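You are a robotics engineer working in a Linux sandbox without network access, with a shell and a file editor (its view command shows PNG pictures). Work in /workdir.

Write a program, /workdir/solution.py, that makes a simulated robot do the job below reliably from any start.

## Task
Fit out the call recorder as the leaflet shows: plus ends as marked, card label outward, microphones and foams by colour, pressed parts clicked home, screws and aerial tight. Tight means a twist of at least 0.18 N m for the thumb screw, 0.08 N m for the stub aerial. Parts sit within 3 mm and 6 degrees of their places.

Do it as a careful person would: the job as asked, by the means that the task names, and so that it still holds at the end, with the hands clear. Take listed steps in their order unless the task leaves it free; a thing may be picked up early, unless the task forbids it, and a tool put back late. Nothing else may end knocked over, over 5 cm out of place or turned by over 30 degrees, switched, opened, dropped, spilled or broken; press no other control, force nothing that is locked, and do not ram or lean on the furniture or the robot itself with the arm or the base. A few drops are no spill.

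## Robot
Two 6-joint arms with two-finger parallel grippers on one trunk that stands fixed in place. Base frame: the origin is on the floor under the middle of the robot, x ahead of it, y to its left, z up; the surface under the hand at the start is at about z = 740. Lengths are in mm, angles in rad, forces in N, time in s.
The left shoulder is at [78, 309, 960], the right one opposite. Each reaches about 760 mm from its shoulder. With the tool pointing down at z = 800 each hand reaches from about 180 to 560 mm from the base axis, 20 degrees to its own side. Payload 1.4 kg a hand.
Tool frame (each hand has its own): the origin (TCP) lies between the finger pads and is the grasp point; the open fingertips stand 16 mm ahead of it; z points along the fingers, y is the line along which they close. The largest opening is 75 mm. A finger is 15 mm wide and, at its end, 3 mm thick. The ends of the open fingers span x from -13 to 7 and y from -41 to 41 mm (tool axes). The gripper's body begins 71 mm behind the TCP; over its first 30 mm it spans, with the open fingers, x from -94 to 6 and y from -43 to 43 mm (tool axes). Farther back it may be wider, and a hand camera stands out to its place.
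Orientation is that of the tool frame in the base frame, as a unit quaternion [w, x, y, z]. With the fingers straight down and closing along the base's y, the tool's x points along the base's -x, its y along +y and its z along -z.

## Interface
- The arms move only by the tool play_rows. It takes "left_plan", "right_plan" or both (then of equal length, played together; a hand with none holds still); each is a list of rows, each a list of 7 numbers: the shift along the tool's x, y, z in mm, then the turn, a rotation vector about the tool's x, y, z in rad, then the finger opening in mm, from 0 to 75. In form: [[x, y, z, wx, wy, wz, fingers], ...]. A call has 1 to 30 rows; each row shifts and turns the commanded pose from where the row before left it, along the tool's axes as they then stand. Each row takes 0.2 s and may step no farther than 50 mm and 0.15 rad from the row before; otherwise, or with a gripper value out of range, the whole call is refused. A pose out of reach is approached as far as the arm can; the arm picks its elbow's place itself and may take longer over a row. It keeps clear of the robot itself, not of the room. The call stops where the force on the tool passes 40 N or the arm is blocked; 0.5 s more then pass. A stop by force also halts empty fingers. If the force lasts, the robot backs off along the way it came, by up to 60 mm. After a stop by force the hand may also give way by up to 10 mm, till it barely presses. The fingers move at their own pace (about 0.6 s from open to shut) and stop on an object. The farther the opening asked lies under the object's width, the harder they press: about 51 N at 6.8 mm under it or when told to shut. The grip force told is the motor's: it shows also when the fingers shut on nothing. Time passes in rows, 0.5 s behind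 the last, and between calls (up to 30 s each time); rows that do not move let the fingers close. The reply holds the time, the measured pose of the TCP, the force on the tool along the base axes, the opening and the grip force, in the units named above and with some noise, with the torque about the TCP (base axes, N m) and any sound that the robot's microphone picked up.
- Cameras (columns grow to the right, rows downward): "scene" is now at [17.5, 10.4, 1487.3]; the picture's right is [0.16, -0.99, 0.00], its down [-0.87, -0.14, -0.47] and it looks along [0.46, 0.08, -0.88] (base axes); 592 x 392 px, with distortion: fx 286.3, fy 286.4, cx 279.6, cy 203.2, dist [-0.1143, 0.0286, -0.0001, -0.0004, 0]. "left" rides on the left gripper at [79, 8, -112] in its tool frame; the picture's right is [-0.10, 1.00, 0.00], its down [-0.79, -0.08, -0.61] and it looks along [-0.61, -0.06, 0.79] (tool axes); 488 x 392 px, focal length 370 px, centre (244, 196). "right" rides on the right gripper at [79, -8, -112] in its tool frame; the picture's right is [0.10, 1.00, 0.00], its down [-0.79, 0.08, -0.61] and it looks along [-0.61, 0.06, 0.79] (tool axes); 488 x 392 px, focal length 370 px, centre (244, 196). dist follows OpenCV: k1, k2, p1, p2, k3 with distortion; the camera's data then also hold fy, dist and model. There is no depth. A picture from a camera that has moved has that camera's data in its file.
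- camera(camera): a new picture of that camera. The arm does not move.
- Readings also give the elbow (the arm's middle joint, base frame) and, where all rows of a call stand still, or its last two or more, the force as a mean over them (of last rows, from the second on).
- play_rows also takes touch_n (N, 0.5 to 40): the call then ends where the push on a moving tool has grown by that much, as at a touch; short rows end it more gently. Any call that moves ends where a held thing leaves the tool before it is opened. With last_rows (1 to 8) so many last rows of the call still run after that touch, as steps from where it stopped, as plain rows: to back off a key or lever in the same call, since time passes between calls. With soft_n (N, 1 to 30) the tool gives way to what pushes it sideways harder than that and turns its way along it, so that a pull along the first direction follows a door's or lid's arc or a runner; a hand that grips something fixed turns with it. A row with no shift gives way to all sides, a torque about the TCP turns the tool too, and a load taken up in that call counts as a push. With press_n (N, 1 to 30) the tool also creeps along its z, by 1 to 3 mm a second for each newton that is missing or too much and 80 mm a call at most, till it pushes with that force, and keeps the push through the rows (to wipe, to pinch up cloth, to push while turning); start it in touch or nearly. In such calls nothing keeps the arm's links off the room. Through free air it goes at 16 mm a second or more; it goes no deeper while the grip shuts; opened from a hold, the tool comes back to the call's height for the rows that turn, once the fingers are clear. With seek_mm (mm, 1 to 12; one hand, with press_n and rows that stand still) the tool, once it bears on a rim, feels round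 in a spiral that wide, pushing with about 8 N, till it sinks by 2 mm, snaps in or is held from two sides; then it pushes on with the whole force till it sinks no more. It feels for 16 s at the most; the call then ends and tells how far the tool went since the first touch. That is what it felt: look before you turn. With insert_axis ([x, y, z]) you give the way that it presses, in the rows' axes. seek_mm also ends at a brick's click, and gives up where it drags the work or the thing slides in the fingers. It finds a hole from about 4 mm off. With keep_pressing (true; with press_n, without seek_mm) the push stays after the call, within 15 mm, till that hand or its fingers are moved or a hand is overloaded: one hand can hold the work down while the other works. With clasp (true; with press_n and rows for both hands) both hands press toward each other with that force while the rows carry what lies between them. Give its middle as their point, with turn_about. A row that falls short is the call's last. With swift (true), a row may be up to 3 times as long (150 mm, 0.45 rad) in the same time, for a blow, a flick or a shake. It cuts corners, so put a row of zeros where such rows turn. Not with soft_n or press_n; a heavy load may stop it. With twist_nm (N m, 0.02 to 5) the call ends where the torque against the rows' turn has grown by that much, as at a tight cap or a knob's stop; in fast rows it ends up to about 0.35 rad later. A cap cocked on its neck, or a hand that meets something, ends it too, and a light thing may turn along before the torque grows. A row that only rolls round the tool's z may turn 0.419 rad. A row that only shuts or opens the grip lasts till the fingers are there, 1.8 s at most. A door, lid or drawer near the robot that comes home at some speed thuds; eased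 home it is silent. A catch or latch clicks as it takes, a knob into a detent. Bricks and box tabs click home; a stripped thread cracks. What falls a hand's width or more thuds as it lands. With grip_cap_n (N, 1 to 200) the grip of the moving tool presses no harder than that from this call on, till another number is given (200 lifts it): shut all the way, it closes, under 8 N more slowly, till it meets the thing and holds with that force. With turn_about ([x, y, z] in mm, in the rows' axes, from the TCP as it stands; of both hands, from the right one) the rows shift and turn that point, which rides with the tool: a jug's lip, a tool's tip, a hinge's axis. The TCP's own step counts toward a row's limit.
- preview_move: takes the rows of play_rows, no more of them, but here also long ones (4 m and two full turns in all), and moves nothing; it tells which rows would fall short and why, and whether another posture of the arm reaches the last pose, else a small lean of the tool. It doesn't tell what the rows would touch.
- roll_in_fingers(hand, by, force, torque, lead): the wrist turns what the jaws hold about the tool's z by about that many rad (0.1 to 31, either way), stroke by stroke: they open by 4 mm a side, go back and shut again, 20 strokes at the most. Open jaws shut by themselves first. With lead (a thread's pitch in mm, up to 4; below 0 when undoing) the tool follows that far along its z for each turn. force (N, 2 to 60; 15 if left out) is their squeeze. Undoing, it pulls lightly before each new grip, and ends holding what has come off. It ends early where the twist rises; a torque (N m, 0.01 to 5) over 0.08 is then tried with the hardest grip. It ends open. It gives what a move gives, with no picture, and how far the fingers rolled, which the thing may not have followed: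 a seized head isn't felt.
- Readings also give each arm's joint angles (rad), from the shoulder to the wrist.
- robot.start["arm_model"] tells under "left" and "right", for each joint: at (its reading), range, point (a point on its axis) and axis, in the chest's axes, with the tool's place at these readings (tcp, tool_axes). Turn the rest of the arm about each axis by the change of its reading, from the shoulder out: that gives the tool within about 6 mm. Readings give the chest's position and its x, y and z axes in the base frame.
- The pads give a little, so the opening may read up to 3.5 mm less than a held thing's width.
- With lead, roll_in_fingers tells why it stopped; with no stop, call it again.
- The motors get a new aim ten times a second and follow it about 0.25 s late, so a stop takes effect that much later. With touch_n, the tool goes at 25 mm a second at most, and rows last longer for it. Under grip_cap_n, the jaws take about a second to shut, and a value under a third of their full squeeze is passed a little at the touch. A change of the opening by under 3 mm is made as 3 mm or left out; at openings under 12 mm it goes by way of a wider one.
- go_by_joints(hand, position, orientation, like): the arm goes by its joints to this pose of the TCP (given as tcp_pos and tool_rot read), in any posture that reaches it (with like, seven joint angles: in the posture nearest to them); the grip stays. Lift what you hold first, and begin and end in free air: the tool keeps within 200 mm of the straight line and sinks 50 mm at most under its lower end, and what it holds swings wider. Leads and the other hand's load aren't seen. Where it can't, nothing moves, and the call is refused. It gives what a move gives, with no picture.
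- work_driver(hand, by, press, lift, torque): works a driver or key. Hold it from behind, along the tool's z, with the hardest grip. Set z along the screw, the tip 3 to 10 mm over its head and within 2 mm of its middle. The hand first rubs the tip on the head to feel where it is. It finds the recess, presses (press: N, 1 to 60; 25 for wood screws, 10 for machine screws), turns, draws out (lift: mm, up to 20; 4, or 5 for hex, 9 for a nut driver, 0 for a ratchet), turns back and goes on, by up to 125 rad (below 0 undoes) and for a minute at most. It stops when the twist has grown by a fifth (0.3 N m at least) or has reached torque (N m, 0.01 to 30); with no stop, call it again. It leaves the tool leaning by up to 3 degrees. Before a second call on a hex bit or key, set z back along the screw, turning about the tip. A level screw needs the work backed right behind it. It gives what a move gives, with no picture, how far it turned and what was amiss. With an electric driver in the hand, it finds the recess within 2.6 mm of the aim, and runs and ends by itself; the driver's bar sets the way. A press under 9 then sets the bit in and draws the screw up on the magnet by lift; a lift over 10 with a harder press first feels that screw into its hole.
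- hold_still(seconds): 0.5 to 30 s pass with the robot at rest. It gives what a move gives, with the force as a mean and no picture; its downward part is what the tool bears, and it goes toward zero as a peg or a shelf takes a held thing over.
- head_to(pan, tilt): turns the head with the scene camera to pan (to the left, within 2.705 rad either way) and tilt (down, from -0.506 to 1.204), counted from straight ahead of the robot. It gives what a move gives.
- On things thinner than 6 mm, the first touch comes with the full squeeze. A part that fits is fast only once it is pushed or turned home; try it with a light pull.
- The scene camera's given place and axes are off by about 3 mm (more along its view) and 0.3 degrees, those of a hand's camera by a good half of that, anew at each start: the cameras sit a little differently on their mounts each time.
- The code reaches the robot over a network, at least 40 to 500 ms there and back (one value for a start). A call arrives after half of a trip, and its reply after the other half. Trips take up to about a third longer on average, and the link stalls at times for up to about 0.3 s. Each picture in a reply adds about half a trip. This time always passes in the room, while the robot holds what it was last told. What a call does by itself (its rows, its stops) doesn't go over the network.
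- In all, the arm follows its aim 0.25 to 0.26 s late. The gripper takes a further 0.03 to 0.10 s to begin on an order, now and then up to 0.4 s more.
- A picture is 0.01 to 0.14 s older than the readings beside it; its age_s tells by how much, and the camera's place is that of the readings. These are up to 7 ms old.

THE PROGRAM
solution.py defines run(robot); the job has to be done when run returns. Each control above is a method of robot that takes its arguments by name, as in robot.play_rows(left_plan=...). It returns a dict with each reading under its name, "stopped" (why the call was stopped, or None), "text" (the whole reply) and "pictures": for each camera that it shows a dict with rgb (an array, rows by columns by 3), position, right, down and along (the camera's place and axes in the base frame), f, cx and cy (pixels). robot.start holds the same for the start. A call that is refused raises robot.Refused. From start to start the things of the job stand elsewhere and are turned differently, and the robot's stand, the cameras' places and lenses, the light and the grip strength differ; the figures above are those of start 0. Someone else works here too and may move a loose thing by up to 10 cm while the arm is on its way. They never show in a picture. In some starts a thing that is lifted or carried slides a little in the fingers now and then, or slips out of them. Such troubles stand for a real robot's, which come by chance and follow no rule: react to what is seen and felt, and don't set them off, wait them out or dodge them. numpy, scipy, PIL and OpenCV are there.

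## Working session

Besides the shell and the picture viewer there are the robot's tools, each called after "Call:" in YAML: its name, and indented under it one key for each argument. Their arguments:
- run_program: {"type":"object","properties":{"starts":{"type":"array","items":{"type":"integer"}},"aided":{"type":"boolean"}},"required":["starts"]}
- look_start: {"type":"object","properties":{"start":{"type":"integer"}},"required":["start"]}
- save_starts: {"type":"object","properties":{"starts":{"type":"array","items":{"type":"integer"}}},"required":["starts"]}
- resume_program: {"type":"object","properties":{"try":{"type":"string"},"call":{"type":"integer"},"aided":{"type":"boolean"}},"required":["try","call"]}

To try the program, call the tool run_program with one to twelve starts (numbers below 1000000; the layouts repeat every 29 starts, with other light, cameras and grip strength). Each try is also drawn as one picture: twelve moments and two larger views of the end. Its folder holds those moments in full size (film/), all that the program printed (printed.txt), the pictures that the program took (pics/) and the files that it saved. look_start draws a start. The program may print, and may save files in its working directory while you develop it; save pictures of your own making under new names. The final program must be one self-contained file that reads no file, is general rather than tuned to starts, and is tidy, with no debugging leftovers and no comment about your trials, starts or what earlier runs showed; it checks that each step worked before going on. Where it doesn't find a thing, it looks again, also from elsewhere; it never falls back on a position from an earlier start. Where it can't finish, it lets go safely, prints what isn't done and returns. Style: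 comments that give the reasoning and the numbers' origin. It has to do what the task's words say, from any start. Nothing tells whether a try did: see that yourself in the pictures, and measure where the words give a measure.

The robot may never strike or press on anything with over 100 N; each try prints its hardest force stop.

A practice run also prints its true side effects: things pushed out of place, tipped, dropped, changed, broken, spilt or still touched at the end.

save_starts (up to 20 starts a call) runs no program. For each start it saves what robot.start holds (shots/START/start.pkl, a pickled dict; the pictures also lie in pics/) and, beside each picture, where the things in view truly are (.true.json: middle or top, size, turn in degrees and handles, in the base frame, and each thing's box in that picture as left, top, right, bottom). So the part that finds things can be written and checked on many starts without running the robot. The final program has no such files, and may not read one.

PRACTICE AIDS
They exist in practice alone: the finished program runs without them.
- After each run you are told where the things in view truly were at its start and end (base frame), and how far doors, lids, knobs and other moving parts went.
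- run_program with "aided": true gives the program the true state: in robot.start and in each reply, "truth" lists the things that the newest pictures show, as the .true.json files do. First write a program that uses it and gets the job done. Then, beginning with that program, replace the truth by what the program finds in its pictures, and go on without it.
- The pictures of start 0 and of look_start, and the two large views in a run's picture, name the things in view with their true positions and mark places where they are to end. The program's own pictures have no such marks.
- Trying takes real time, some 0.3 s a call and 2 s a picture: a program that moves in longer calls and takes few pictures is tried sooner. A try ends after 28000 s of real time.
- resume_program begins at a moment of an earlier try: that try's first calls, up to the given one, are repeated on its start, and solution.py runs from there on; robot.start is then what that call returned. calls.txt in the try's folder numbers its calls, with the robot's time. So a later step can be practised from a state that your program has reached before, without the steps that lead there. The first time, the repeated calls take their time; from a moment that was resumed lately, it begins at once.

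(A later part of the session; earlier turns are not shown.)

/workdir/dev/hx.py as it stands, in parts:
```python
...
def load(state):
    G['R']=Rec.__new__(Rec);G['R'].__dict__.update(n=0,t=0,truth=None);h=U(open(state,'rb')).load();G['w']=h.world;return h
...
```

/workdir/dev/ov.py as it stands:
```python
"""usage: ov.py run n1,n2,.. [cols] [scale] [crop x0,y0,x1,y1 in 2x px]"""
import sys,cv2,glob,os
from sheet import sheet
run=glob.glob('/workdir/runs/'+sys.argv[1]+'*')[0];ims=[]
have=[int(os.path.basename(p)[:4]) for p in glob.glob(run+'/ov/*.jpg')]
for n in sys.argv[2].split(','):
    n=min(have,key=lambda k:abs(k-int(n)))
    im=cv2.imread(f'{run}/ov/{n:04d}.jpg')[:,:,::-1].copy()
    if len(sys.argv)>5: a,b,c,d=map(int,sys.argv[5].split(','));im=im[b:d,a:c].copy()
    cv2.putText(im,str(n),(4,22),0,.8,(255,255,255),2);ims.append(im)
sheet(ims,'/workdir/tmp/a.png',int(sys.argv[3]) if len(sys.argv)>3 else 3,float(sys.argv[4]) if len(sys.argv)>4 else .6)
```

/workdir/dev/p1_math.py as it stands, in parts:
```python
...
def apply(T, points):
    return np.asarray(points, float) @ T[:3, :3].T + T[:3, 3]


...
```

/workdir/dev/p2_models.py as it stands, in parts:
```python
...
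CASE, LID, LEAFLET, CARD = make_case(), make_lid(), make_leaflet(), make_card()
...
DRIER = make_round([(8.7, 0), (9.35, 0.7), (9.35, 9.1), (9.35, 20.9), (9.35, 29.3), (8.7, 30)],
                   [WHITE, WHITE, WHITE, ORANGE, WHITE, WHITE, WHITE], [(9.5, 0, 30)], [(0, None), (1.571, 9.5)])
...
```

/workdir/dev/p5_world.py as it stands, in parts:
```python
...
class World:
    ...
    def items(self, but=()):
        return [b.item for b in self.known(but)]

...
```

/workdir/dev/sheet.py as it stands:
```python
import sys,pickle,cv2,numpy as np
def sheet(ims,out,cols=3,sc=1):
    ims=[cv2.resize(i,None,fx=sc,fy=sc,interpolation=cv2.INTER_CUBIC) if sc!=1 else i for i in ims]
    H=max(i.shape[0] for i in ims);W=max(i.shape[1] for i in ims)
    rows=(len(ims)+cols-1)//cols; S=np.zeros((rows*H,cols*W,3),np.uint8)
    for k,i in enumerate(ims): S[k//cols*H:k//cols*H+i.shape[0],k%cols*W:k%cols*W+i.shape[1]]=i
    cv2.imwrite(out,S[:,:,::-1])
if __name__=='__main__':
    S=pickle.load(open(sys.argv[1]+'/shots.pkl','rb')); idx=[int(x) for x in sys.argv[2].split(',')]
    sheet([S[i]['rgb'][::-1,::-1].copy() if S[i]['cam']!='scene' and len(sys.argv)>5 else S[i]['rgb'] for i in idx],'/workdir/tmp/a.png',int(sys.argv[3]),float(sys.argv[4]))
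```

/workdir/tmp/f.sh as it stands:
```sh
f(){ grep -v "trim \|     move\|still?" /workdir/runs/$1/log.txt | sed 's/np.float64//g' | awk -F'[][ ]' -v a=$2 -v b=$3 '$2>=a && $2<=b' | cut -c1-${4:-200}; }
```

View /workdir/tmp/a.png

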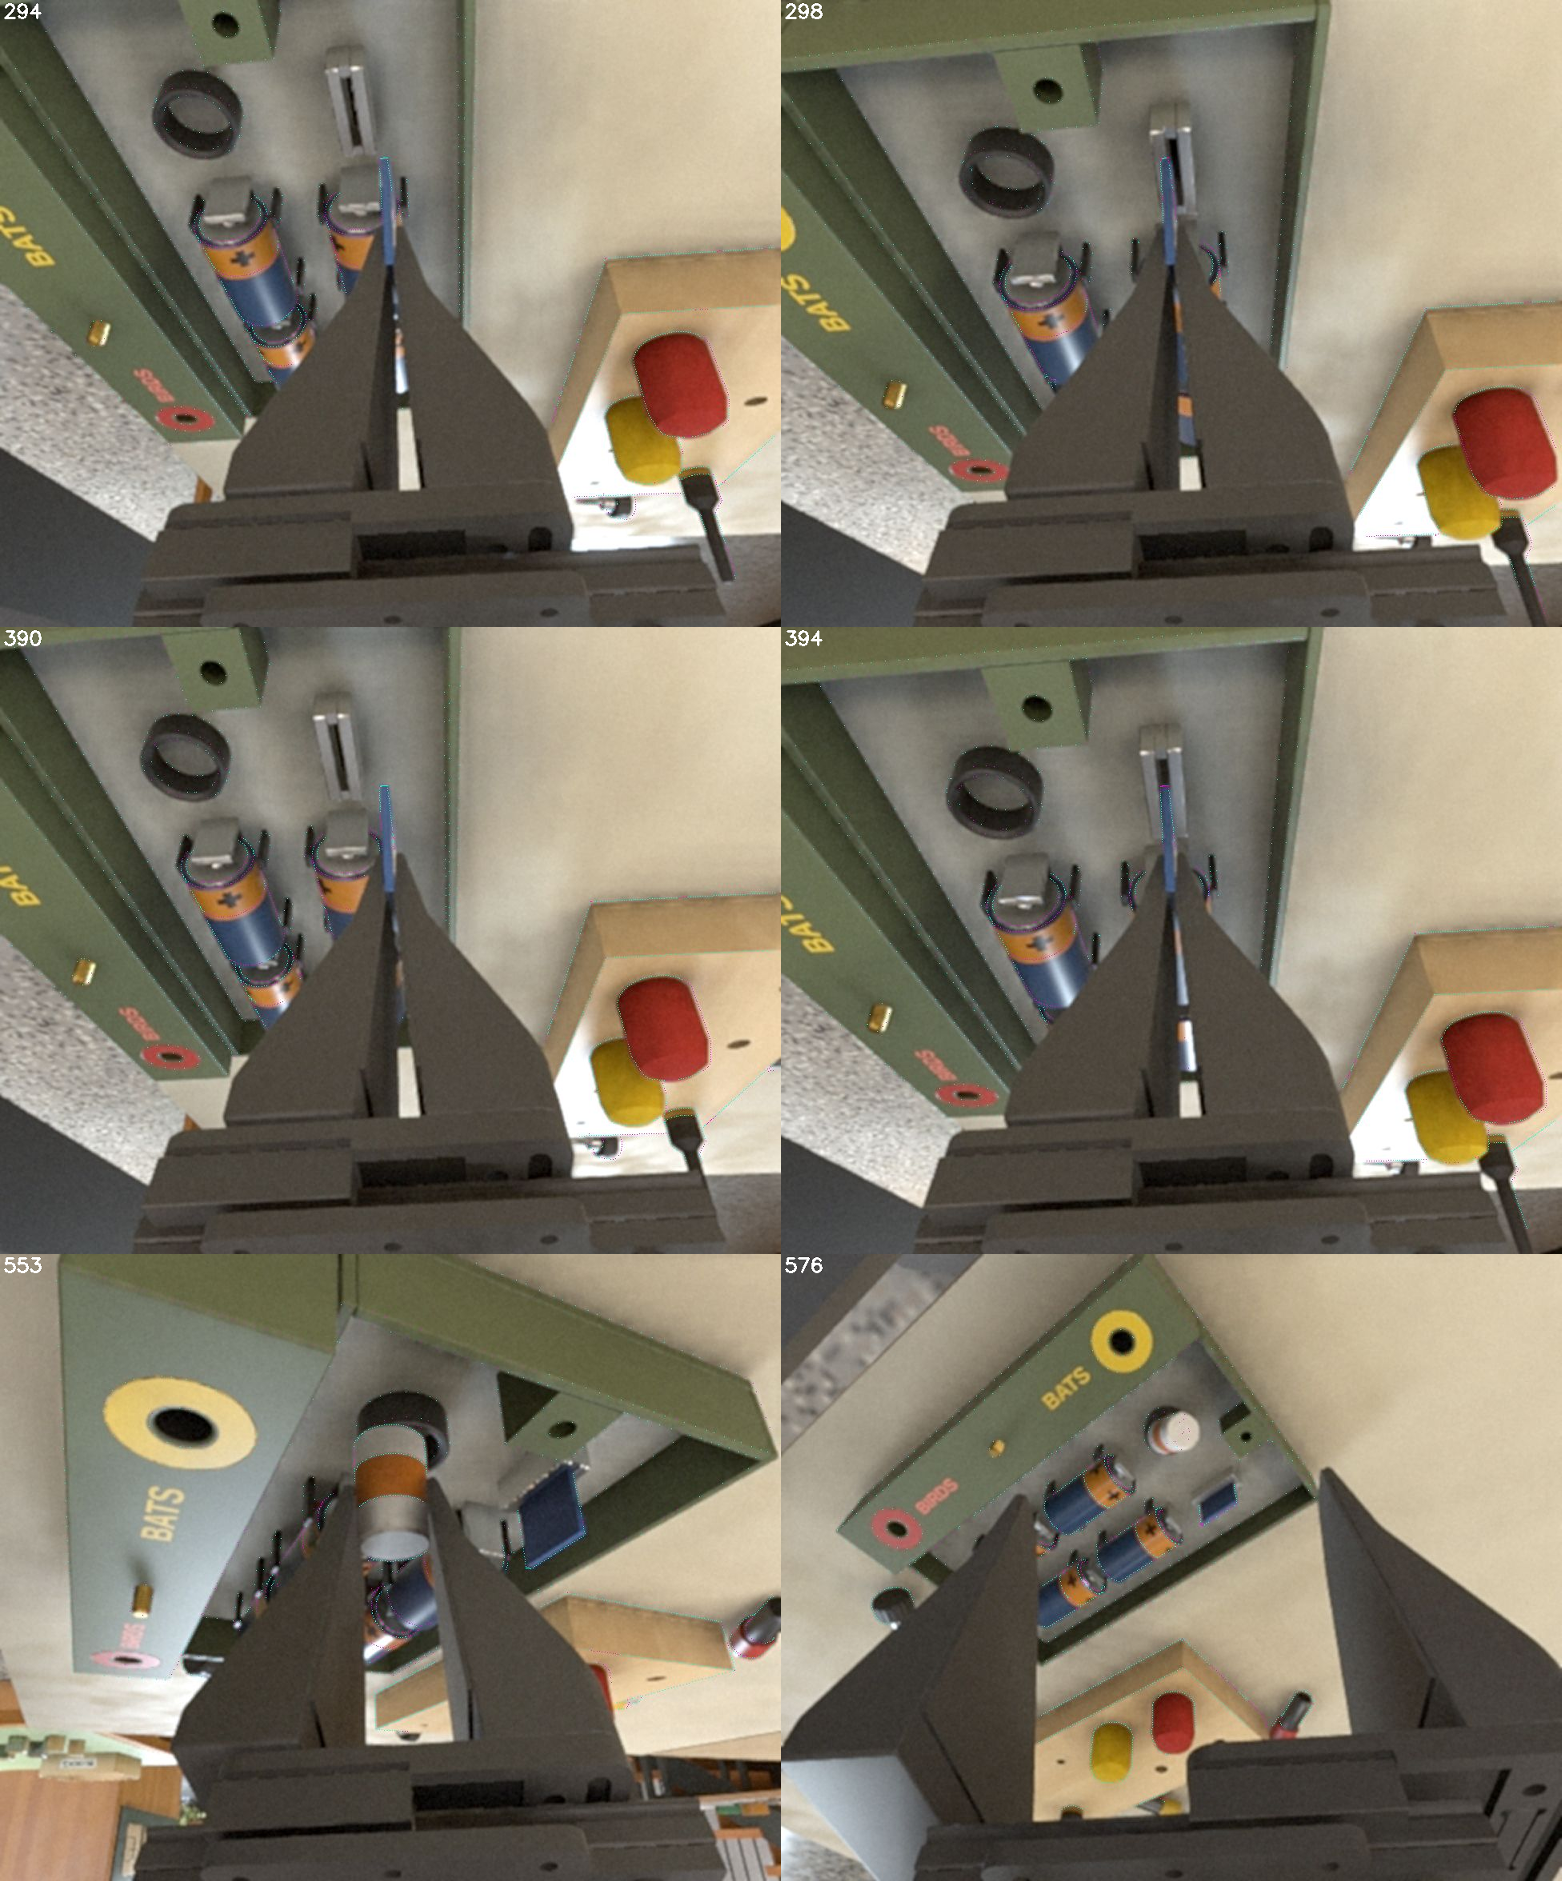

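```bash
cd /workdir && cat > tmp/c1.py <<'E'
import sys; sys.path.insert(0,'/workdir/dev')
import pickle,numpy as np
from p8_job import *
np.set_printoptions(precision=2,suppress=True,linewidth=200)
for run,ns in (('025_start64',(294,298,390,394,509,553)),('025_start68',(239,243,265,373)),('025_start66',(229,233))):
  for n in ns:
    d=pickle.load(open(f'/workdir/runs/{run}/ov/{n:04d}.pkl','rb'))
    for k in ('card','case')+(('drier',) if n==553 else ()):
        T=d['things'][k];kind={'card':CARD,'case':CASE,'drier':DRIER}[k]
        t=[x for x in d['truth'] if {'card':'card','case':'case','drier':'drier'}[k] in x['name']]
        print(run,n,k,apply(T,kind.middle),'z axis',T[:3,2],'tilt',round(np.degrees(np.arccos(T[2,2])),1),[{a:b for a,b in x.items() if a in('centre','yaw','tilt','size')} for x in t])
E
python tmp/c1.py; sed -n 110,194p dev/p2_models.py | grep -n -i -A8 "def make_card\|CARD =" | head -40
```

```text
025_start64 294 card [366.6  134.67 804.43] z axis [ 0.01 -0.22  0.98] tilt 12.5 [{'centre': [363.0, 139.0, 802.0], 'size': [24.0, 2.0, 32.0], 'yaw': 90.0, 'tilt': 13}]
025_start64 294 case [311.11  73.25 765.29] z axis [0.01 0.   1.  ] tilt 0.4 [{'centre': [307.0, 76.0, 764.0], 'size': [230.0, 162.0, 49.0], 'yaw': 91.0, 'tilt': 0}]
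025_start64 298 card [354.37 137.23 779.94] z axis [ 0.01 -0.23  0.97] tilt 13.1 [{'centre': [351.0, 142.0, 777.0], 'size': [24.0, 2.0, 32.0], 'yaw': 91.0, 'tilt': 14}]
025_start64 298 case [310.95  73.18 765.26] z axis [ 0.01 -0.    1.  ] tilt 0.4 [{'centre': [307.0, 76.0, 764.0], 'size': [230.0, 162.0, 49.0], 'yaw': 91.0, 'tilt': 0}]
025_start64 390 card [370.78 138.83 802.46] z axis [ 0.01 -0.23  0.97] tilt 13.1 [{'centre': [367.0, 143.0, 799.0], 'size': [24.0, 2.0, 32.0], 'yaw': 91.0, 'tilt': 14}]
025_start64 390 case [311.05  72.96 765.19] z axis [ 0.01 -0.    1.  ] tilt 0.4 [{'centre': [307.0, 76.0, 764.0], 'size': [230.0, 162.0, 49.0], 'yaw': 91.0, 'tilt': 0}]
025_start64 394 card [356.72 135.82 781.24] z axis [ 0.01 -0.22  0.97] tilt 12.9 [{'centre': [353.0, 140.0, 777.0], 'size': [24.0, 2.0, 32.0], 'yaw': 92.0, 'tilt': 14}]
025_start64 394 case [310.99  72.99 765.16] z axis [ 0.01 -0.    1.  ] tilt 0.4 [{'centre': [307.0, 76.0, 764.0], 'size': [230.0, 162.0, 49.0], 'yaw': 91.0, 'tilt': 0}]
025_start64 509 card [356.55 138.32 768.94] z axis [0.02 0.01 1.  ] tilt 1.5 [{'centre': [353.0, 142.0, 767.0], 'size': [24.0, 2.0, 32.0], 'yaw': 92.0, 'tilt': 1}]
025_start64 509 case [311.48  71.38 765.1 ] z axis [ 0.01 -0.    1.  ] tilt 0.4 [{'centre': [307.0, 76.0, 764.0], 'size': [230.0, 162.0, 49.0], 'yaw': 91.0, 'tilt': 0}]
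025_start64 553 card [356.22 138.72 763.92] z axis [ 0.01 -0.    1.  ] tilt 0.4 [{'centre': [353.0, 142.0, 762.0], 'size': [24.0, 2.0, 32.0], 'yaw': 91.0, 'tilt': 1}]
025_start64 553 case [310.85  72.28 765.13] z axis [ 0.01 -0.    1.  ] tilt 0.4 [{'centre': [307.0, 76.0, 764.0], 'size': [230.0, 162.0, 49.0], 'yaw': 91.0, 'tilt': 0}]
025_start64 553 drier [302.56 141.29 774.7 ] z axis [ 0.03 -0.02  1.  ] tilt 1.9 [{'centre': [299.0, 143.0, 772.0], 'size': [19.0, 19.0, 30.0], 'yaw': -123.0, 'tilt': 3}]
025_start68 239 card [ 235.68 -112.59  804.26] z axis [0.03 0.21 0.98] tilt 12.0 [{'centre': [233.0, -110.0, 803.0], 'size': [24.0, 2.0, 32.0], 'yaw': -91.0, 'tilt': 9}]
025_start68 239 case [305.18 -50.79 765.93] z axis [ 0.01 -0.    1.  ] tilt 0.4 [{'centre': [303.0, -49.0, 764.0], 'size': [230.0, 162.0, 49.0], 'yaw': -90.0, 'tilt': 0}]
025_start68 243 card [ 257.9  -113.29  785.23] z axis [0.01 0.22 0.98] tilt 12.7 [{'centre': [257.0, -110.0, 784.0], 'size': [24.0, 2.0, 32.0], 'yaw': -90.0, 'tilt': 10}]
025_start68 243 case [303.76 -51.47 765.91] z axis [ 0.01 -0.    1.  ] tilt 0.4 [{'centre': [303.0, -49.0, 764.0], 'size': [230.0, 162.0, 49.0], 'yaw': -90.0, 'tilt': 0}]
025_start68 265 card [ 256.32 -114.28  785.31] z axis [0.01 0.22 0.98] tilt 12.7 [{'centre': [255.0, -112.0, 784.0], 'size': [24.0, 2.0, 32.0], 'yaw': -89.0, 'tilt': 10}]
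025_start68 265 case [304.49 -50.45 765.91] z axis [ 0.01 -0.    1.  ] tilt 0.4 [{'centre': [303.0, -49.0, 764.0], 'size': [230.0, 162.0, 49.0], 'yaw': -90.0, 'tilt': 0}]
025_start68 373 card [ 258.05 -111.21  782.59] z axis [0.01 0.21 0.98] tilt 12.4 [{'centre': [257.0, -109.0, 781.0], 'size': [24.0, 2.0, 32.0], 'yaw': -88.0, 'tilt': 11}]
025_start68 373 case [304.32 -51.29 765.99] z axis [ 0.01 -0.    1.  ] tilt 0.4 [{'centre': [303.0, -50.0, 764.0], 'size': [230.0, 162.0, 49.0], 'yaw': -90.0, 'tilt': 0}]
025_start66 229 card [368.01  43.76 802.82] z axis [0.02 0.21 0.98] tilt 12.2 [{'centre': [379.0, 48.0, 801.0], 'size': [24.0, 2.0, 32.0], 'yaw': 92.0, 'tilt': 11}]
025_start66 229 case [312.74 -25.15 765.69] z axis [0.01 0.   1.  ] tilt 0.4 [{'centre': [324.0, -23.0, 764.0], 'size': [230.0, 162.0, 49.0], 'yaw': 91.0, 'tilt': 0}]
025_start66 233 card [356.33  47.77 780.23] z axis [0.01 0.21 0.98] tilt 12.1 [{'centre': [368.0, 52.0, 778.0], 'size': [24.0, 2.0, 32.0], 'yaw': 91.0, 'tilt': 11}]
025_start66 233 case [312.74 -25.06 765.66] z axis [0.01 0.   1.  ] tilt 0.4 [{'centre': [324.0, -23.0, 764.0], 'size': [230.0, 162.0, 49.0], 'yaw': 91.0, 'tilt': 0}]
11:def make_card():
12-    m = Mesh()
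13-    m.box((-11.95, 11.95), (-1, 1), (0, 32), BLUE)
14-    m.face([(-9.7, -1.1, 14.6), (9.7, -1.1, 14.6), (9.7, -1.1, 29.1), (-9.7, -1.1, 29.1)], WHITE)
15-    m.stub = 25     # seen on edge, only its 2 mm wide ends tell where it lies in its own plane
16-    return Kind(m.done(), [slab((-12, 12), (-1.5, 1.5), (0, 32))])
17-
18-
19-def make_round(profile, colours, drums, rests, steel=None, twin=None):
--
43:CASE, LID, LEAFLET, CARD = make_case(), make_lid(), make_leaflet(), make_card()
44-BLOCK = make_plank(120, 60.2, 30)
45-# The board has sixteen pegs and, at x = -78, the card's holder.
46-BOARD = make_plank(110, 65, 8.6, [((-93, -63), (-40, -30), (8.6, 21))] + [
47-    ((x - 3, x + 3), (y - 2, y + 2), (8.6, 13)) for x in (-23, 14, 51, 88) for y in (-46.7, -23.3, 23.3, 46.7)])
48-CELL = make_round([(10.8, 0), (12.7, 0), (12.7, 31.6), (12.7, 47.4), (12.5, 48.1), (10.8, 48.1)],
49-                  [STEEL, BLUE, BLUE, ORANGE, BLUE, BLUE, STEEL], [(13, 0, 48.5)], [(1.571, 13), (0, None)], twin=24)
50-DRIER = make_round([(8.7, 0), (9.35, 0.7), (9.35, 9.1), (9.35, 20.9), (9.35, 29.3), (8.7, 30)],
51-                   [WHITE, WHITE, WHITE, ORANGE, WHITE, WHITE, WHITE], [(9.5, 0, 30)], [(0, None), (1.571, 9.5)])
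```

```bash
cd /workdir && . tmp/f.sh;  f 025_start64 1335 1410 170; echo; f 025_start68 965 990 170; sed 's/np.float64//g' runs/025_start68/log.txt | awk -F'[][ ]' '$2>=976' | cut -c1-150 | grep trim; PYTHONPATH=dev:$PYTHONPATH python dev/ov.py 025_start64 1343,1346,1352,1403 4 0.5; cp tmp/a.png tmp/b.png;  PYTHONPATH=dev:$PYTHONPATH python dev/ov.py 025_start68 973,977 2 0.7
```

```text
[1340 2330] look right [('case', (0.77), (0.54)), ('red microphone', (0.46), (1.0))] ov/1340.jpg
[1340 2330] check red microphone True True 1 True [ 0.22 -0.49  0.  ] [246.0, -10.0, 801.0] yaw -42.0 tilt 0 [306.0, 75.0, 764.0] yaw 90.0 tilt 0
[1340 2330] advance yellow microphone
[1340 2330] relay yellow microphone right 12.6 [320.   -87.48 752.25] [-0.   -1.   -0.07]
[1343 2340] look right [('yellow microphone', 0.0, (1.0))] ov/1343.jpg
[1343 2340] !! Trying again: the yellow microphone is not where it was
[1346 2345] advance yellow microphone
[1349 2351] inspect right [ 614.72 -112.54  750.41] doubt: ['leaflet'] ov/1349.jpg
[1349 2351] relay yellow microphone right 15.4 [320.   -87.48 752.25] [-0.   -1.   -0.07]
[1352 2363] look right [('yellow microphone', 0.0, (1.0))] ov/1352.jpg
[1352 2363] !! Trying again: the yellow microphone is not where it was
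[1355 2368] advance yellow microphone
[1358 2372] inspect right [ 614.25 -113.09  751.29] doubt: ['leaflet'] ov/1358.jpg
[1358 2372] relay yellow microphone right 16.9 [320.   -87.48 752.25] [-0.   -1.   -0.07]
[1363 2384] look right [('yellow microphone', (0.59), (0.63))] ov/1363.jpg
[1367 2388] look right [('yellow microphone', 0.0, (0.99))] ov/1367.jpg
[1377 2401] at grip 14 [ 0.09  1.36 -0.48 -0.01 -0.    0.  ]
[1378 2402] shut 14.6 57.6
[1379 2405] lifted [ 7.66 -0.33  1.58 -0.    0.02 -0.  ]
[1381 2406] look right [('yellow microphone', (0.63), (0.8))] ov/1381.jpg
[1381 2406] in hand [ 1.77 -0.04  2.51  0.   -0.02  0.  ] yellow microphone:[ 0.9 -9.7  1.8]
[1384 2413] look right [('yellow microphone', (0.57), (0.79))] ov/1384.jpg
[1386 2417] down [ 1.4  11.2  -4.03 -0.04  0.01  0.04] [-6.4, -6.9, 17.7]
[1393 2425] look right [('yellow microphone', (0.54), (1.0))] ov/1393.jpg
[1393 2425] advance yellow microphone
[1393 2425] ===== yellow microphone yellow microphone right 4.8 [-0.02  0.62 -0.78] [300.0, -115.0, 750.0] yaw -14.0 tilt 94
[1397 2438] look right [('yellow microphone', (0.6), (1.0))] ov/1397.jpg
[1401 2442] look right [('yellow microphone', (0.57), (0.95))] ov/1401.jpg
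[1408 2452] at grip 0.0 [-0.57 -4.11 -1.17  0.02  0.   -0.  ]
[1408 2452] !! Trying again: the fingers did not get round the yellow microphone

[969 1731] look left [('case', (0.71), (0.87)), ('aerial', (0.62), (0.98))] ov/0969.jpg
[969 1731] check aerial True True 0 True [0.15 0.44 0.  ] [362.0, -50.0, 815.0] yaw 149.0 tilt 0 [302.0, -50.0, 764.0] yaw -90.0 tilt 0
[969 1731] advance red microphone
[969 1731] relay red microphone right 17.7 [343.   183.   752.25] [-0.71 -0.71 -0.07]
[976 1754] look right [('red microphone', (0.58), (1.0))] ov/0976.jpg
[979 1757] look right [('red microphone', (0.58), (0.99))] ov/0979.jpg
[988 1768] at grip 14.0 [-0.35  1.41 -5.09 -0.02  0.02  0.  ]
[988 1768] !! Trying again: the fingers did not get round the red microphone
[980 1759]    trim [-5.11 -0.97 -6.09 -2.08 11.85 -2.55] [ 0.   -0.01  0.   -0.    0.   -0.  ]
[981 1760]    trim [-4.34 -1.62 -5.44 -5.64  8.8  -4.97] [ 0.   -0.01  3.5  -0.   -0.36 -0.  ]
[982 1761]    trim [-4.44 -1.69 -5.54 -5.95  9.15 -5.06] [ 0.   -0.01  7.   -0.   -0.36 -0.  ]
[983 1762]    trim [-4.37 -1.6  -5.27 -5.16  9.45 -7.29] [ 0.   -0.01 10.47 -0.   -0.35 -0.53]
[984 1764]    trim [-4.33 -1.61 -5.02 -5.2   9.2  -7.34] [ 0.   -0.01 13.96 -0.   -0.35 -1.55]
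[985 1765]    trim [-4.16 -1.55 -4.72 -4.96  8.47 -7.34] [ 0.   -0.01 17.46 -0.   -0.35 -3.99]
[986 1766]    trim [-3.46 -1.52 -4.3  -6.07  4.73 -2.52] [ 0.   -0.01 20.81 -0.   -0.35 -2.65]
[987 1767]    trim [-1.29 -0.67 -3.06 -2.23 -3.58 -4.64] [ 0.   -0.01 24.05 -0.   -0.35 -2.05]
[988 1768]    trim [  2.68   0.78   9.45   4.06 -21.97  -4.88] [ 0.   -3.51 23.32 -0.   -0.34 -1.99]
```

View /workdir/tmp/b.png

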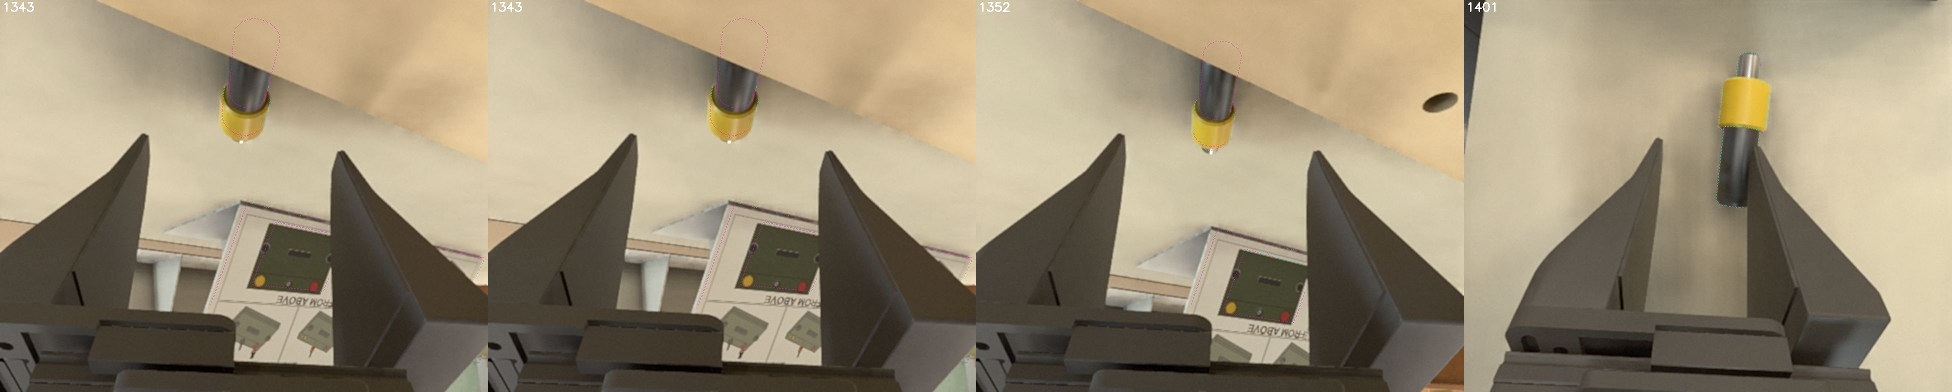

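View /workdir/tmp/a.png

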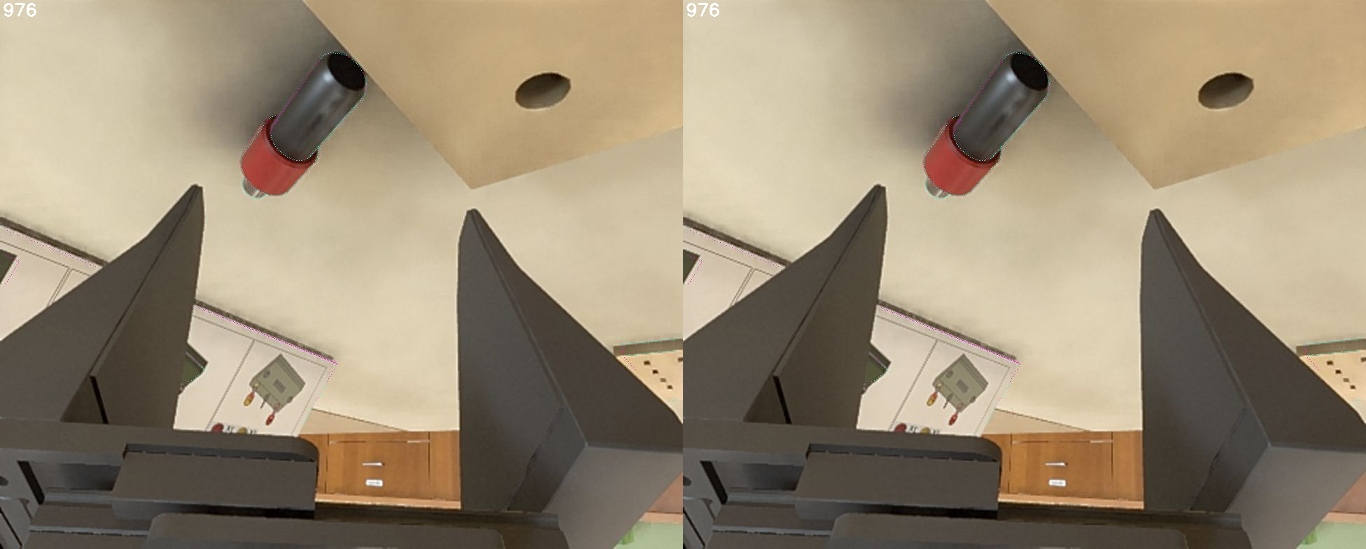

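```bash
cd /workdir && grep -n "block\|survey" runs/025_start64/log.txt runs/025_start68/log.txt runs/025_start60/log.txt runs/025_start66/log.txt | sed 's/np.float64//g' | cut -c1-220 | head -20; cat dev/p5_world.py
```

```text
runs/025_start64/log.txt:2:[6 11] survey ov/0006.jpg
runs/025_start64/log.txt:19:[33 68] inspect right [ 528.32 -273.91  762.9 ] doubt: ['block', 'leaflet'] ov/0033.jpg
runs/025_start64/log.txt:691:[579 880] survey ov/0579.jpg
runs/025_start68/log.txt:2:[6 11] survey ov/0006.jpg
runs/025_start60/log.txt:2:[6 15] survey ov/0006.jpg
runs/025_start60/log.txt:4:[10 30] inspect right [ 500.35 -155.71  764.  ] doubt: ['lid', 'block', 'leaflet', 'red foam', 'yellow foam', 'red microphone', 'yellow microphone', 'cell 1', 'cell 2', 'aerial', 'screw 1', 'sc
runs/025_start60/log.txt:6:[15 49] inspect left [659.03 258.18 760.5 ] doubt: ['block', 'leaflet', 'red foam', 'yellow foam', 'red microphone', 'yellow microphone', 'cell 1', 'cell 2', 'aerial', 'screw 1', 'screw 2', 'ca
runs/025_start60/log.txt:11:[22 68] inspect right [ 551.77 -560.3   750.  ] doubt: ['block', 'leaflet', 'red microphone', 'yellow microphone', 'cell 1', 'cell 2', 'screw 1', 'screw 2', 'card'] ov/0022.jpg
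runs/025_start60/log.txt:28:[48 133] survey ov/0048.jpg
runs/025_start66/log.txt:2:[6 14] survey ov/0006.jpg
from p4_arm import *

# ------------------------------------------------------------------- world
HEAD_TILT = 1.03        # with it the head's camera sees the table from edge to edge
RESTING = np.array([1, 1, 0.02, 0.001, 0.001, 0.012])       # scatter of a thing on a level top, for each mm sideways
TUMBLE = np.array([0, 0, 3, 0.15, 0.15, 0.1])               # and what is added where it may be caught aslant


class World:
    """What the robot believes of the room, and how it looks at it."""

    def __init__(self, robot):
        self.robot, self.belief = robot, Belief()
        self.arms = [Arm(robot, self.belief, name) for name in ("left", "right")]
        self.head = Body(self.belief, "head")
        self.told_head = camera_pose(robot.start["pictures"]["scene"])
        self.head.put(self.told_head, np.repeat([3.5, 0.005], 3))
        self.table = self.spots = None      # two opposite corners, and points all over it
        self.gains = {}
        self.things = []
        # They are looked for in this order: large and plain things first.
        self.case, self.lid = self.add("case", CASE), self.add("lid", LID)
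        self.board, self.block = self.add("board", BOARD), self.add("block", BLOCK)
        self.leaflet = self.add("leaflet", LEAFLET)
        self.foams = {c: self.add(c + " foam", kind) for c, kind in FOAMS.items()}
        self.microphones = {c: self.add(c + " microphone", kind) for c, kind in MICROPHONES.items()}
        self.cells = [self.add(f"cell {k + 1}", CELL) for k in range(4)]
        self.aerial = self.add("aerial", AERIAL)
        self.screws = [self.add(f"screw {k + 1}", SCREW) for k in range(2)]
        self.card, self.drier = self.add("card", CARD), self.add("drier", DRIER)
        for arm in self.arms:
            self.measure_mount(arm, robot.start["pictures"][arm.name])

    def add(self, name, kind):
        self.things.append(Body(self.belief, name, kind))
        return self.things[-1]

    def known(self, but=()):
        return [b for b in self.things if b.known and b not in but]

    def items(self, but=()):
        return [b.item for b in self.known(but)]

    def other(self, arm):
        return self.arms[arm is self.arms[0]]

    def held(self, arm):
        return next((b for b in self.things if b.parent is arm), None)

    def inside(self, points):
        """How far points lie inside the table's edge."""
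        return np.minimum(points[..., :2] - self.table[0], self.table[1] - points[..., :2]).min(-1)

    def ground(self, points, but=()):
        """The height of the top that lies under each point."""
        points = np.atleast_2d(points)
        z = np.full(len(points), TABLE)
        for b in self.known(but):
            for pose, half, _ in b.kind.solids if b.kind.big and b is not self.leaflet else ():
                if half[0] > 100 and half[1] > 15:
                    T = b.pose @ pose
                    over = (np.abs(apply(inv(T), points)[:, :2]) < half[:2]).all(1)
                    z[over] = np.maximum(z[over], T[2, 3] + half[2])
        return z

    # ---------------------------------------------------------- pictures
    def measure_mount(self, arm, picture):
        """Finds the camera's place on the hand from the fingers' outlines. It
        differs from the mean by about 1 mm, 2 mm along the view, and 2 mrad."""
        rgb = picture["rgb"].astype(np.float32)
        rgb *= PAINTS[MAT] / np.percentile(rgb.reshape(-1, 3), 70, axis=0).astype(np.float32)
        view = View(rgb, picture["f"], (picture["cx"] - 0.5, picture["cy"] - 0.5), MOUNT[arm.name])
        items = hand_meshes(arm.side, arm.width)
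        prior, x = np.diag(np.array([1, 1, 2.2, 0.0025, 0.0025, 0.0025]) ** -2.0), np.zeros(6)
        for reach, blur in ((12, 6), (8, 3), (6, 2), (4, 1.4), (3, 1), (3, 0.8)):
            view.pose, H, g = MOUNT[arm.name] @ nudge(x), prior.copy(), prior @ x
            for k in (0, 1):
                outline, local = Outline(view, items, k, most=300), inv(view.pose) @ items[k][1]
                outline.search(reach)
                now = outline.offsets(local)
                miss, weight = outline.match(now, blur)
                weight *= (np.linalg.norm(outline.step, axis=1) > 50) / (1 + blur ** 2)
                J = np.array([(outline.offsets(inv(nudge(d)) @ local) - now) / d.sum() for d in STEPS]).T
                H, g = H + J.T @ (J * weight[:, None]), g + J.T @ (weight * miss)
            x -= np.linalg.solve(H, g)
        arm.mount = MOUNT[arm.name] @ nudge(x)

    def look(self, carrier):
        """A new picture from an arm or the head, taken at rest."""
        if carrier is self.head:
            return self.view(carrier, self.robot.camera(camera="scene")["pictures"]["scene"])
        for _ in range(3):      # the joints creep on for about a second
            before, picture = carrier.told, self.robot.camera(camera=carrier.name)["pictures"][carrier.name]
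            carrier.take(self.robot.hold_still(seconds=0.5))
            log("still?", gap(before, carrier.told) * (1, 1, 1, 1e3, 1e3, 1e3))  # DEV
            if norm(gap(before, carrier.told)[:3]) < 0.5:
                break
        return self.view(carrier, picture)

    def view(self, carrier, picture):
        rgb, f = picture["rgb"].astype(np.float32), picture["f"]
        centre = np.array([picture["cx"], picture["cy"]]) - 0.5
        blind = np.zeros(rgb.shape[:2], np.uint8)
        if picture.get("dist") is not None:
            K = np.array([[f, 0, centre[0]], [0, picture["fy"], centre[1]], [0, 0, 1]])
            centre = centre + 30        # room for the corners, which the lens draws in
            maps = cv2.initUndistortRectifyMap(K, np.array(picture["dist"], float), None, np.array(
                [[f, 0, centre[0]], [0, f, centre[1]], [0, 0, 1]]), (rgb.shape[1] + 60, rgb.shape[0] + 60), cv2.CV_32FC1)
            rgb = np.maximum(cv2.remap(rgb, *maps, cv2.INTER_CUBIC, borderMode=cv2.BORDER_REPLICATE), 0)
            blind = cv2.remap(blind, *maps, cv2.INTER_NEAREST, borderValue=1)
        if carrier is self.head:
            told = camera_pose(picture)
            self.head.local, self.told_head = self.head.local @ inv(self.told_head) @ told, told
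        view = View(rgb, f, centre, None)
        view.carrier, view.blind = carrier, blind
        self.aim_view(view)
        for arm in self.arms:
            if arm is carrier:
                view.robot = [(mesh, inv(arm.mount) @ pose) for mesh, pose in hand_meshes(arm.side, arm.width)]
            else:
                balls = moved(inv(view.pose), arm.balls(arm.q, hand_balls(arm.width)))
                for ball in balls[balls[:, 2] > 40]:
                    u, v = np.clip(view.pixels(ball[:3]), -9999, 9999).astype(int)
                    cv2.circle(blind, (int(u), int(v)), int((1.25 * ball[3] + 8) * f / ball[2]) + 1, 1, -1)
        self.balance(view)
        return view

    def aim_view(self, view):
        view.pose = self.head.pose if view.carrier is self.head else view.carrier.pose @ view.carrier.mount

    def balance(self, view):
        """Scales the colours so that the bare table looks like MAT, and marks where the table is."""
        h, w = view.blind.shape
        spots = view.at_height(np.stack(np.meshgrid(np.arange(w), np.arange(h)), -1), TABLE)[..., :2]
        if self.table is None:
            bare = (np.abs(spots - (500, 0)) < (230, 520)).all(-1)      # within the arms' reach there is table
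        else:
            bare = view.table = self.inside(spots) > 12
        bare = bare & (view.blind == 0) & (Drawing(view, self.items()).owner == -1)
        if bare.sum() > 8000 or view.carrier not in self.gains:
            values = view.raw[bare if bare.sum() > 500 else view.blind == 0]
            level = values.sum(1)
            low, high = np.percentile(level, (40, 85))          # shadows and strays are left out
            self.gains[view.carrier] = PAINTS[MAT] / np.median(values[(level >= low) & (level <= high)], 0)
        view.develop(self.gains[view.carrier])
        if self.table is None:
            like = (misfit(cv2.blur(view.rgb, (3, 3)), MAT) < 0.8) & (view.blind == 0)
            like &= (np.abs(spots - (550, 0)) < (420, 720)).all(-1)
            like = cv2.morphologyEx(like.astype(np.uint8), cv2.MORPH_OPEN, np.ones((7, 7), np.uint8))
            _, labels, stats, _ = cv2.connectedComponentsWithStats(like)
            self.table = np.percentile(spots[labels == 1 + stats[1:, 4].argmax()], (0.1, 99.9), axis=0)
            self.table[1, 0] = 970      # glare can whiten the far part, which is out of reach anyway
            spots = np.mgrid[150:850:50, -700:701:50, TABLE:TABLE + 1].reshape(3, -1).T
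            self.spots = spots[self.inside(spots) > 10]
            self.spots[:, 2] += 15
            self.balance(view)

    # ----------------------------------------------------------- measuring
    def doubt(self, view, body):
        """How the filter's errors move a body against a camera, and the covariance
        of that motion with what one look may be off by: some tenths of a pixel
        in an outline mislead most along the line of sight."""
        centre = body.centre
        A = body.motion(centre) - view.carrier.motion(centre)
        ray = centre - view.pose[:3, 3]
        pixel_size = norm(ray) / view.f
        noise = np.diag(np.repeat([0.3 * pixel_size, (0.35 if body.kind.big else 0.7) * pixel_size / body.kind.size], 3) ** 2)
        noise[:3, :3] += np.outer(ray, ray) * ((0.6 if body.kind.big else 0.7) * pixel_size / body.kind.size) ** 2
        return A, A @ self.belief.cov @ A.T + noise

    def sight(self, view, body, moved_by=0.0, enough=0.42, guesses=()):
        """Measures a body in a view. If it may have slid, by `moved_by` mm, it may also have tilted, lie end for end
        or be at one of the poses `guesses`. Returns the share of its outline that was found, or 0 if that wasn't enough."""
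        self.aim_view(view)
        group = [body] + [b for b in self.known() if b.rides(body)]
        others, cov, slid = self.items(group), self.belief.cov, self.freedom(body) * moved_by
        # Each account is a pose, its further scatter, and how much better it has to fit than the first.
        twins = [body.pose @ body.kind.twin] if moved_by and body.kind.twin is not None and abs(body.pose[2, 2]) < 0.9 else []
        if moved_by and body.kind is SCREW and body.parent is None:
            twins = self.rests(view, body)
        accounts = [(body.pose, 0 * slid, 0.0)]
        if moved_by:
            accounts += [(T, slid, 0.06) for T in [*twins, *guesses, body.pose]]
            accounts += [(T, slid + TUMBLE, 0.1) for T in [body.pose, *guesses[:1]] if not body.kind.turns]
        enough *= 0.7 if body.kind.soft else 1      # a foam's edges are faint, and a grip shifts them
        best = -np.inf, 0.0, cov, body.local, None
        for k, (pose, spread, handicap) in enumerate(accounts):
            self.belief.cov, body.local = cov.copy(), inv(body.base) @ pose
            self.belief.loosen(body.slot, spread)
            A, S = self.doubt(view, body)
            found = fit(view, [b.item for b in group], others, body.centre, S)
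            if found and found[1] >= enough:
                x, support, H, count = found
                # Even a wrong outline finds some edges by chance; a long one that fits tells the more.
                merit = support - 0.004 * x @ np.linalg.solve(S, x)
                evidence = count * (merit - handicap - 0.7 * enough)
                if evidence > best[0]:
                    best = evidence, merit, self.belief.cov, body.local, (A, S, x, np.linalg.inv(np.linalg.inv(S) + H))
            if best[1] > 0.68 and k >= len(twins):
                break
        _, merit, self.belief.cov, body.local, measured = best
        if measured:
            self.belief.update(*measured)
            self.aim_view(view)
        return max(merit, 0.01) if measured else 0.0

    def rests(self, view, screw):
        """A screw's head looks much the same from all sides and its steel shaft hardly shows, so
        every way of resting is tried about the head. Returns the three that fit a view best."""
        head, others, found = apply(screw.pose, SCREW_HEAD), self.items([screw]), []
        uv, ground = view.project(head), self.ground(head, [screw])[0]
        for tilt, height in SCREW.rests[:3 if ground < TABLE + 25 else 4]:      # the last is in a hole
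            for yaw in np.arange(16) * np.pi / 8 if 0 < tilt < 3 else [0]:
                T = turn(yaw * Z) @ turn(tilt * Y) @ shift(-SCREW_HEAD)
                z = ground + height - apply(T, SCREW.middle)[2]
                outline = Outline(view, [(SCREW.mesh, shift(view.at_height(uv, z)) @ T)] + others, 0, 8)
                for score, d in outline.slide(12, 1) if outline.count >= 12 else ():
                    found.append((np.sqrt(outline.count) * (score - 0.2), shift(view.at_height(uv + d, z)) @ T))
        return [T for _, T in sorted(found, key=lambda f: -f[0])[:3]]

    def shares(self, view):
        """How much of each known thing a view should show, 0 to 1; nothing of small things far off."""
        self.aim_view(view)
        things, owner, out = self.known(), Drawing(view, self.items()).owner, {}
        for body in things:
            local = apply(inv(view.pose) @ body.pose, body.kind.dots[0])
            uv = view.pixels(local)
            own = [k for k, b in enumerate(things) if b is body or b.rides(body)]
            out[body] = np.mean(((uv > 2) & (uv < view.size - 3)).all(1) & (local[:, 2] < (700 if body.kind.big else 480))
                                & (local[:, 2] > 40) & np.isin(pixel(owner, uv), own) & (pixel(view.blind, uv) == 0))
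        return out

    def review(self, view):
        """Measures all that a hand's view should show, and searches it for what is missing."""
        shares = self.shares(view)
        for body in self.known([self.leaflet]):
            if shares[body] > (0.25 if body.kind.big else 0.55) and not (body.fitted and not body.kind.big):
                if self.sight(view, body, 3 if body.sure else 6):
                    body.sure = True
                elif shares[body] > (0.6 if body.kind.big else 0.7) and not (body.fitted or isinstance(body.parent, Arm)):
                    if not body.sure:
                        self.lose(body)
                    body.sure = False
        for body, rivals in self.search(view, [b for b in self.things if not b.known and not b.kind.big]).items():
            if self.shares(view)[body] > 0.55:
                body.known = body.sure = bool(self.sight(view, body, 3, guesses=rivals))
        local = apply(inv(view.pose), self.spots)
        uv, drawing = view.pixels(local), Drawing(view, self.items())
        seen = (((uv > 25) & (uv < view.size - 25)).all(1) & (local[:, 2] > 0) & (local[:, 2] < 480)
                & (pixel(drawing.near, uv) * (local[:, 2] - 25) < 1) & (pixel(view.blind, uv) == 0))
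        for body in self.things:
            body.unseen = (body.unseen | body.sure) & (~seen | body.known)

    def lose(self, body):
        """A thing isn't where it was thought to be; it may be anywhere."""
        log("lost", body.name)
        body.local, body.parent = body.pose, None
        body.known = body.sure = False

    def freedom(self, body):
        """How a body may shift and turn, in its parent's axes, for each mm that it slides."""
        if isinstance(body.parent, Arm):        # flat pads hold it in their plane, where it slides mostly downward
            x, _, z = np.maximum(np.abs(body.base[2, :3]), 0.4)
            return np.array([x, 0, z, 0, 0.005, 0] if body is self.card else [x, 0.05, z, 0.003, 0.03, 0.01])
        if body is self.leaflet:
            return np.array([2, 2, 0.5, 0.001, 0.004, 0.01])        # its stand isn't known exactly
        if body.kind.big:
            return RESTING * (1, 1, 1, 0.1, 0.1, 0.6)
        return np.array([1, 1, 0.15, 0.01, 0.01, 0.035])

    # ----------------------------------------------------------- searching
    def candidates(self, clues, body):
        """The likeliest ways for a body to rest in a view: [(score, mean, pose), ...]."""
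        view, kind = clues.view, body.kind
        maps = clues.maps(kind)
        radius = kind.size * view.f / max(view.pose[2, 3] - TABLE, 60) * 0.85
        heat = cv2.GaussianBlur(np.maximum(maps[0].max(0), 0), (0, 0), 0.3 * radius)
        v, u = np.nonzero((heat >= cv2.dilate(heat, np.ones((5, 5), np.uint8))) & (heat > 0.04))
        seeds = np.c_[u, v][np.argsort(-heat[v, u])]
        seeds = seeds[:5 if kind.big else 16]
        spread = square(9) * 0.65 * radius
        uv, seed = (seeds[:, None] + spread).reshape(-1, 2), np.repeat(np.arange(len(seeds)), len(spread))
        levels = [TABLE] if kind.big else np.unique(np.r_[TABLE, self.ground(view.at_height(uv, TABLE + 25), [body]).round(1)])
        found = {}
        for r, (tilt, height) in enumerate(kind.rests if len(uv) else ()):
            centres = np.vstack([view.at_height(uv, z + height) for z in levels])
            z = centres[:, 2] - height
            fits = kind.big | (np.abs(self.ground(centres, [body]) - z) < 0.2)
            if height < kind.length / 2 - 1 and not tilt:
                fits &= z > TABLE + 25          # sunk into a hole, which only the block and the case have
            centres, owner = centres[fits], np.tile(seed, len(levels))[fits]
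            if body is self.leaflet:
                yaws = [0.0]                    # it faces the robot
            else:
                yaws = np.arange(0, 2 * np.pi / max(kind.turns, 1), np.pi / 8) if tilt or kind.turns else [0.0]
            for yaw in yaws if len(centres) else ():
                total = clues.weigh(kind, maps, turn(yaw * Z) @ turn(tilt * Y), centres, 2)[0]
                for s in np.unique(owner):
                    k = np.where(owner == s, total, -np.inf).argmax()
                    key = (s, r, len(yaws) > 1 and int(yaw / np.pi * 2 + 0.01))
                    if key not in found or total[k] > found[key][0]:
                        found[key] = total[k], centres[k], yaw, tilt
        out = []
        for _, centre, yaw, tilt in sorted(found.values(), key=lambda f: -f[0])[:8]:
            for step in (1, 0.6, 0.35, 0.2, 0.1):
                centres = centre + np.c_[square(5) * kind.size * 0.2 * step, np.zeros(25)]
                tries = [(clues.weigh(kind, maps, turn(a * Z) @ turn(tilt * Y), centres), a)
                         for a in (yaw + step * np.array([0, -0.25, 0.25]) if tilt or kind.turns else [yaw])]
                (total, mean, _), yaw = max(tries, key=lambda t: t[0][0].max())
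                centre = centres[total.argmax()]
            # Where it is a close call, a thing that can stand is taken to stand.
            out.append((total.max() * (1 if tilt else 1.1), mean[total.argmax()], shift(centre) @ turn(yaw * Z) @ turn(tilt * Y) @ shift(-kind.middle)))
        return sorted(out, key=lambda c: -c[0])

    def search(self, view, bodies):
        """Looks for unknown bodies anywhere in a view. Parts resemble each other, so whichever explains
        most takes its place first. Returns those found, each with other ways in which it may rest there."""
        if not bodies:
            return {}
        self.aim_view(view)
        clues, found = Clues(view, self.items(), 1 if view.carrier is self.head else 4), {}
        queue = [[np.inf, None, b] for b in bodies]
        while queue:
            # Large things come first and in their order, as the others lie on and behind them.
            _, poses, body = queue[0] if queue[0][2].kind.big else max(queue, key=lambda e: e[0])
            if poses is None:
                scores, means, poses = zip(*(self.candidates(clues, body) or [(0, 0, None)]))
                for e in queue:
                    if e[2].kind is body.kind:
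                        e[:2] = scores[0], poses
                if means[0] < (0.5 if body.kind.big else 0.12):
                    queue = [e for e in queue if e[2].kind is not body.kind]
                continue
            queue = [[score, None, b] for score, _, b in queue if b is not body]
            self.anchor(view, body, poses[0])
            if body.kind.big:
                self.sight(view, body, enough=0.25)
            if body is self.lid:
                self.read_lid(view)
            clues.explain(self.items(), view.window(body.kind.mesh, body.pose, 6))
            found[body] = [T for T in poses if norm(apply(T, body.kind.middle) - body.centre) < body.kind.size
                           and T[:3, 2] @ body.pose[:3, 2] < 0.97][:4]
        return found

    def read_lid(self, view):
        """Only its lettering tells the lid's sides apart. The bold line is on its -y side."""
        ink = []
        for y in (-34, 34):
            strip = apply(inv(view.pose) @ self.lid.pose, np.c_[square(40) * (70, 16) + (0, y), np.full(1600, 23)])
            grey = pixel(view.rgb.sum(-1), view.pixels(strip))
            ink.append(np.maximum(grey - np.median(grey), 0).mean())
        log("ink", ink)  # DEV
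        if ink[1] > ink[0]:
            self.lid.local = self.lid.local @ turn(np.pi * Z)

    def anchor(self, view, body, pose):
        """Puts a body where a view shows it; sideways it shares that camera's errors."""
        body.put(pose, np.zeros(6))
        A = view.carrier.motion(body.centre) * np.array([1, 1, 0, 0, 0, 1])[:, None]
        cov = self.belief.cov
        cov[body.slot] = A @ cov
        cov[:, body.slot] = cov @ A.T
        self.belief.loosen(body.slot, self.freedom(body) * (2 + 0.005 * norm(body.centre - view.pose[:3, 3])))
```

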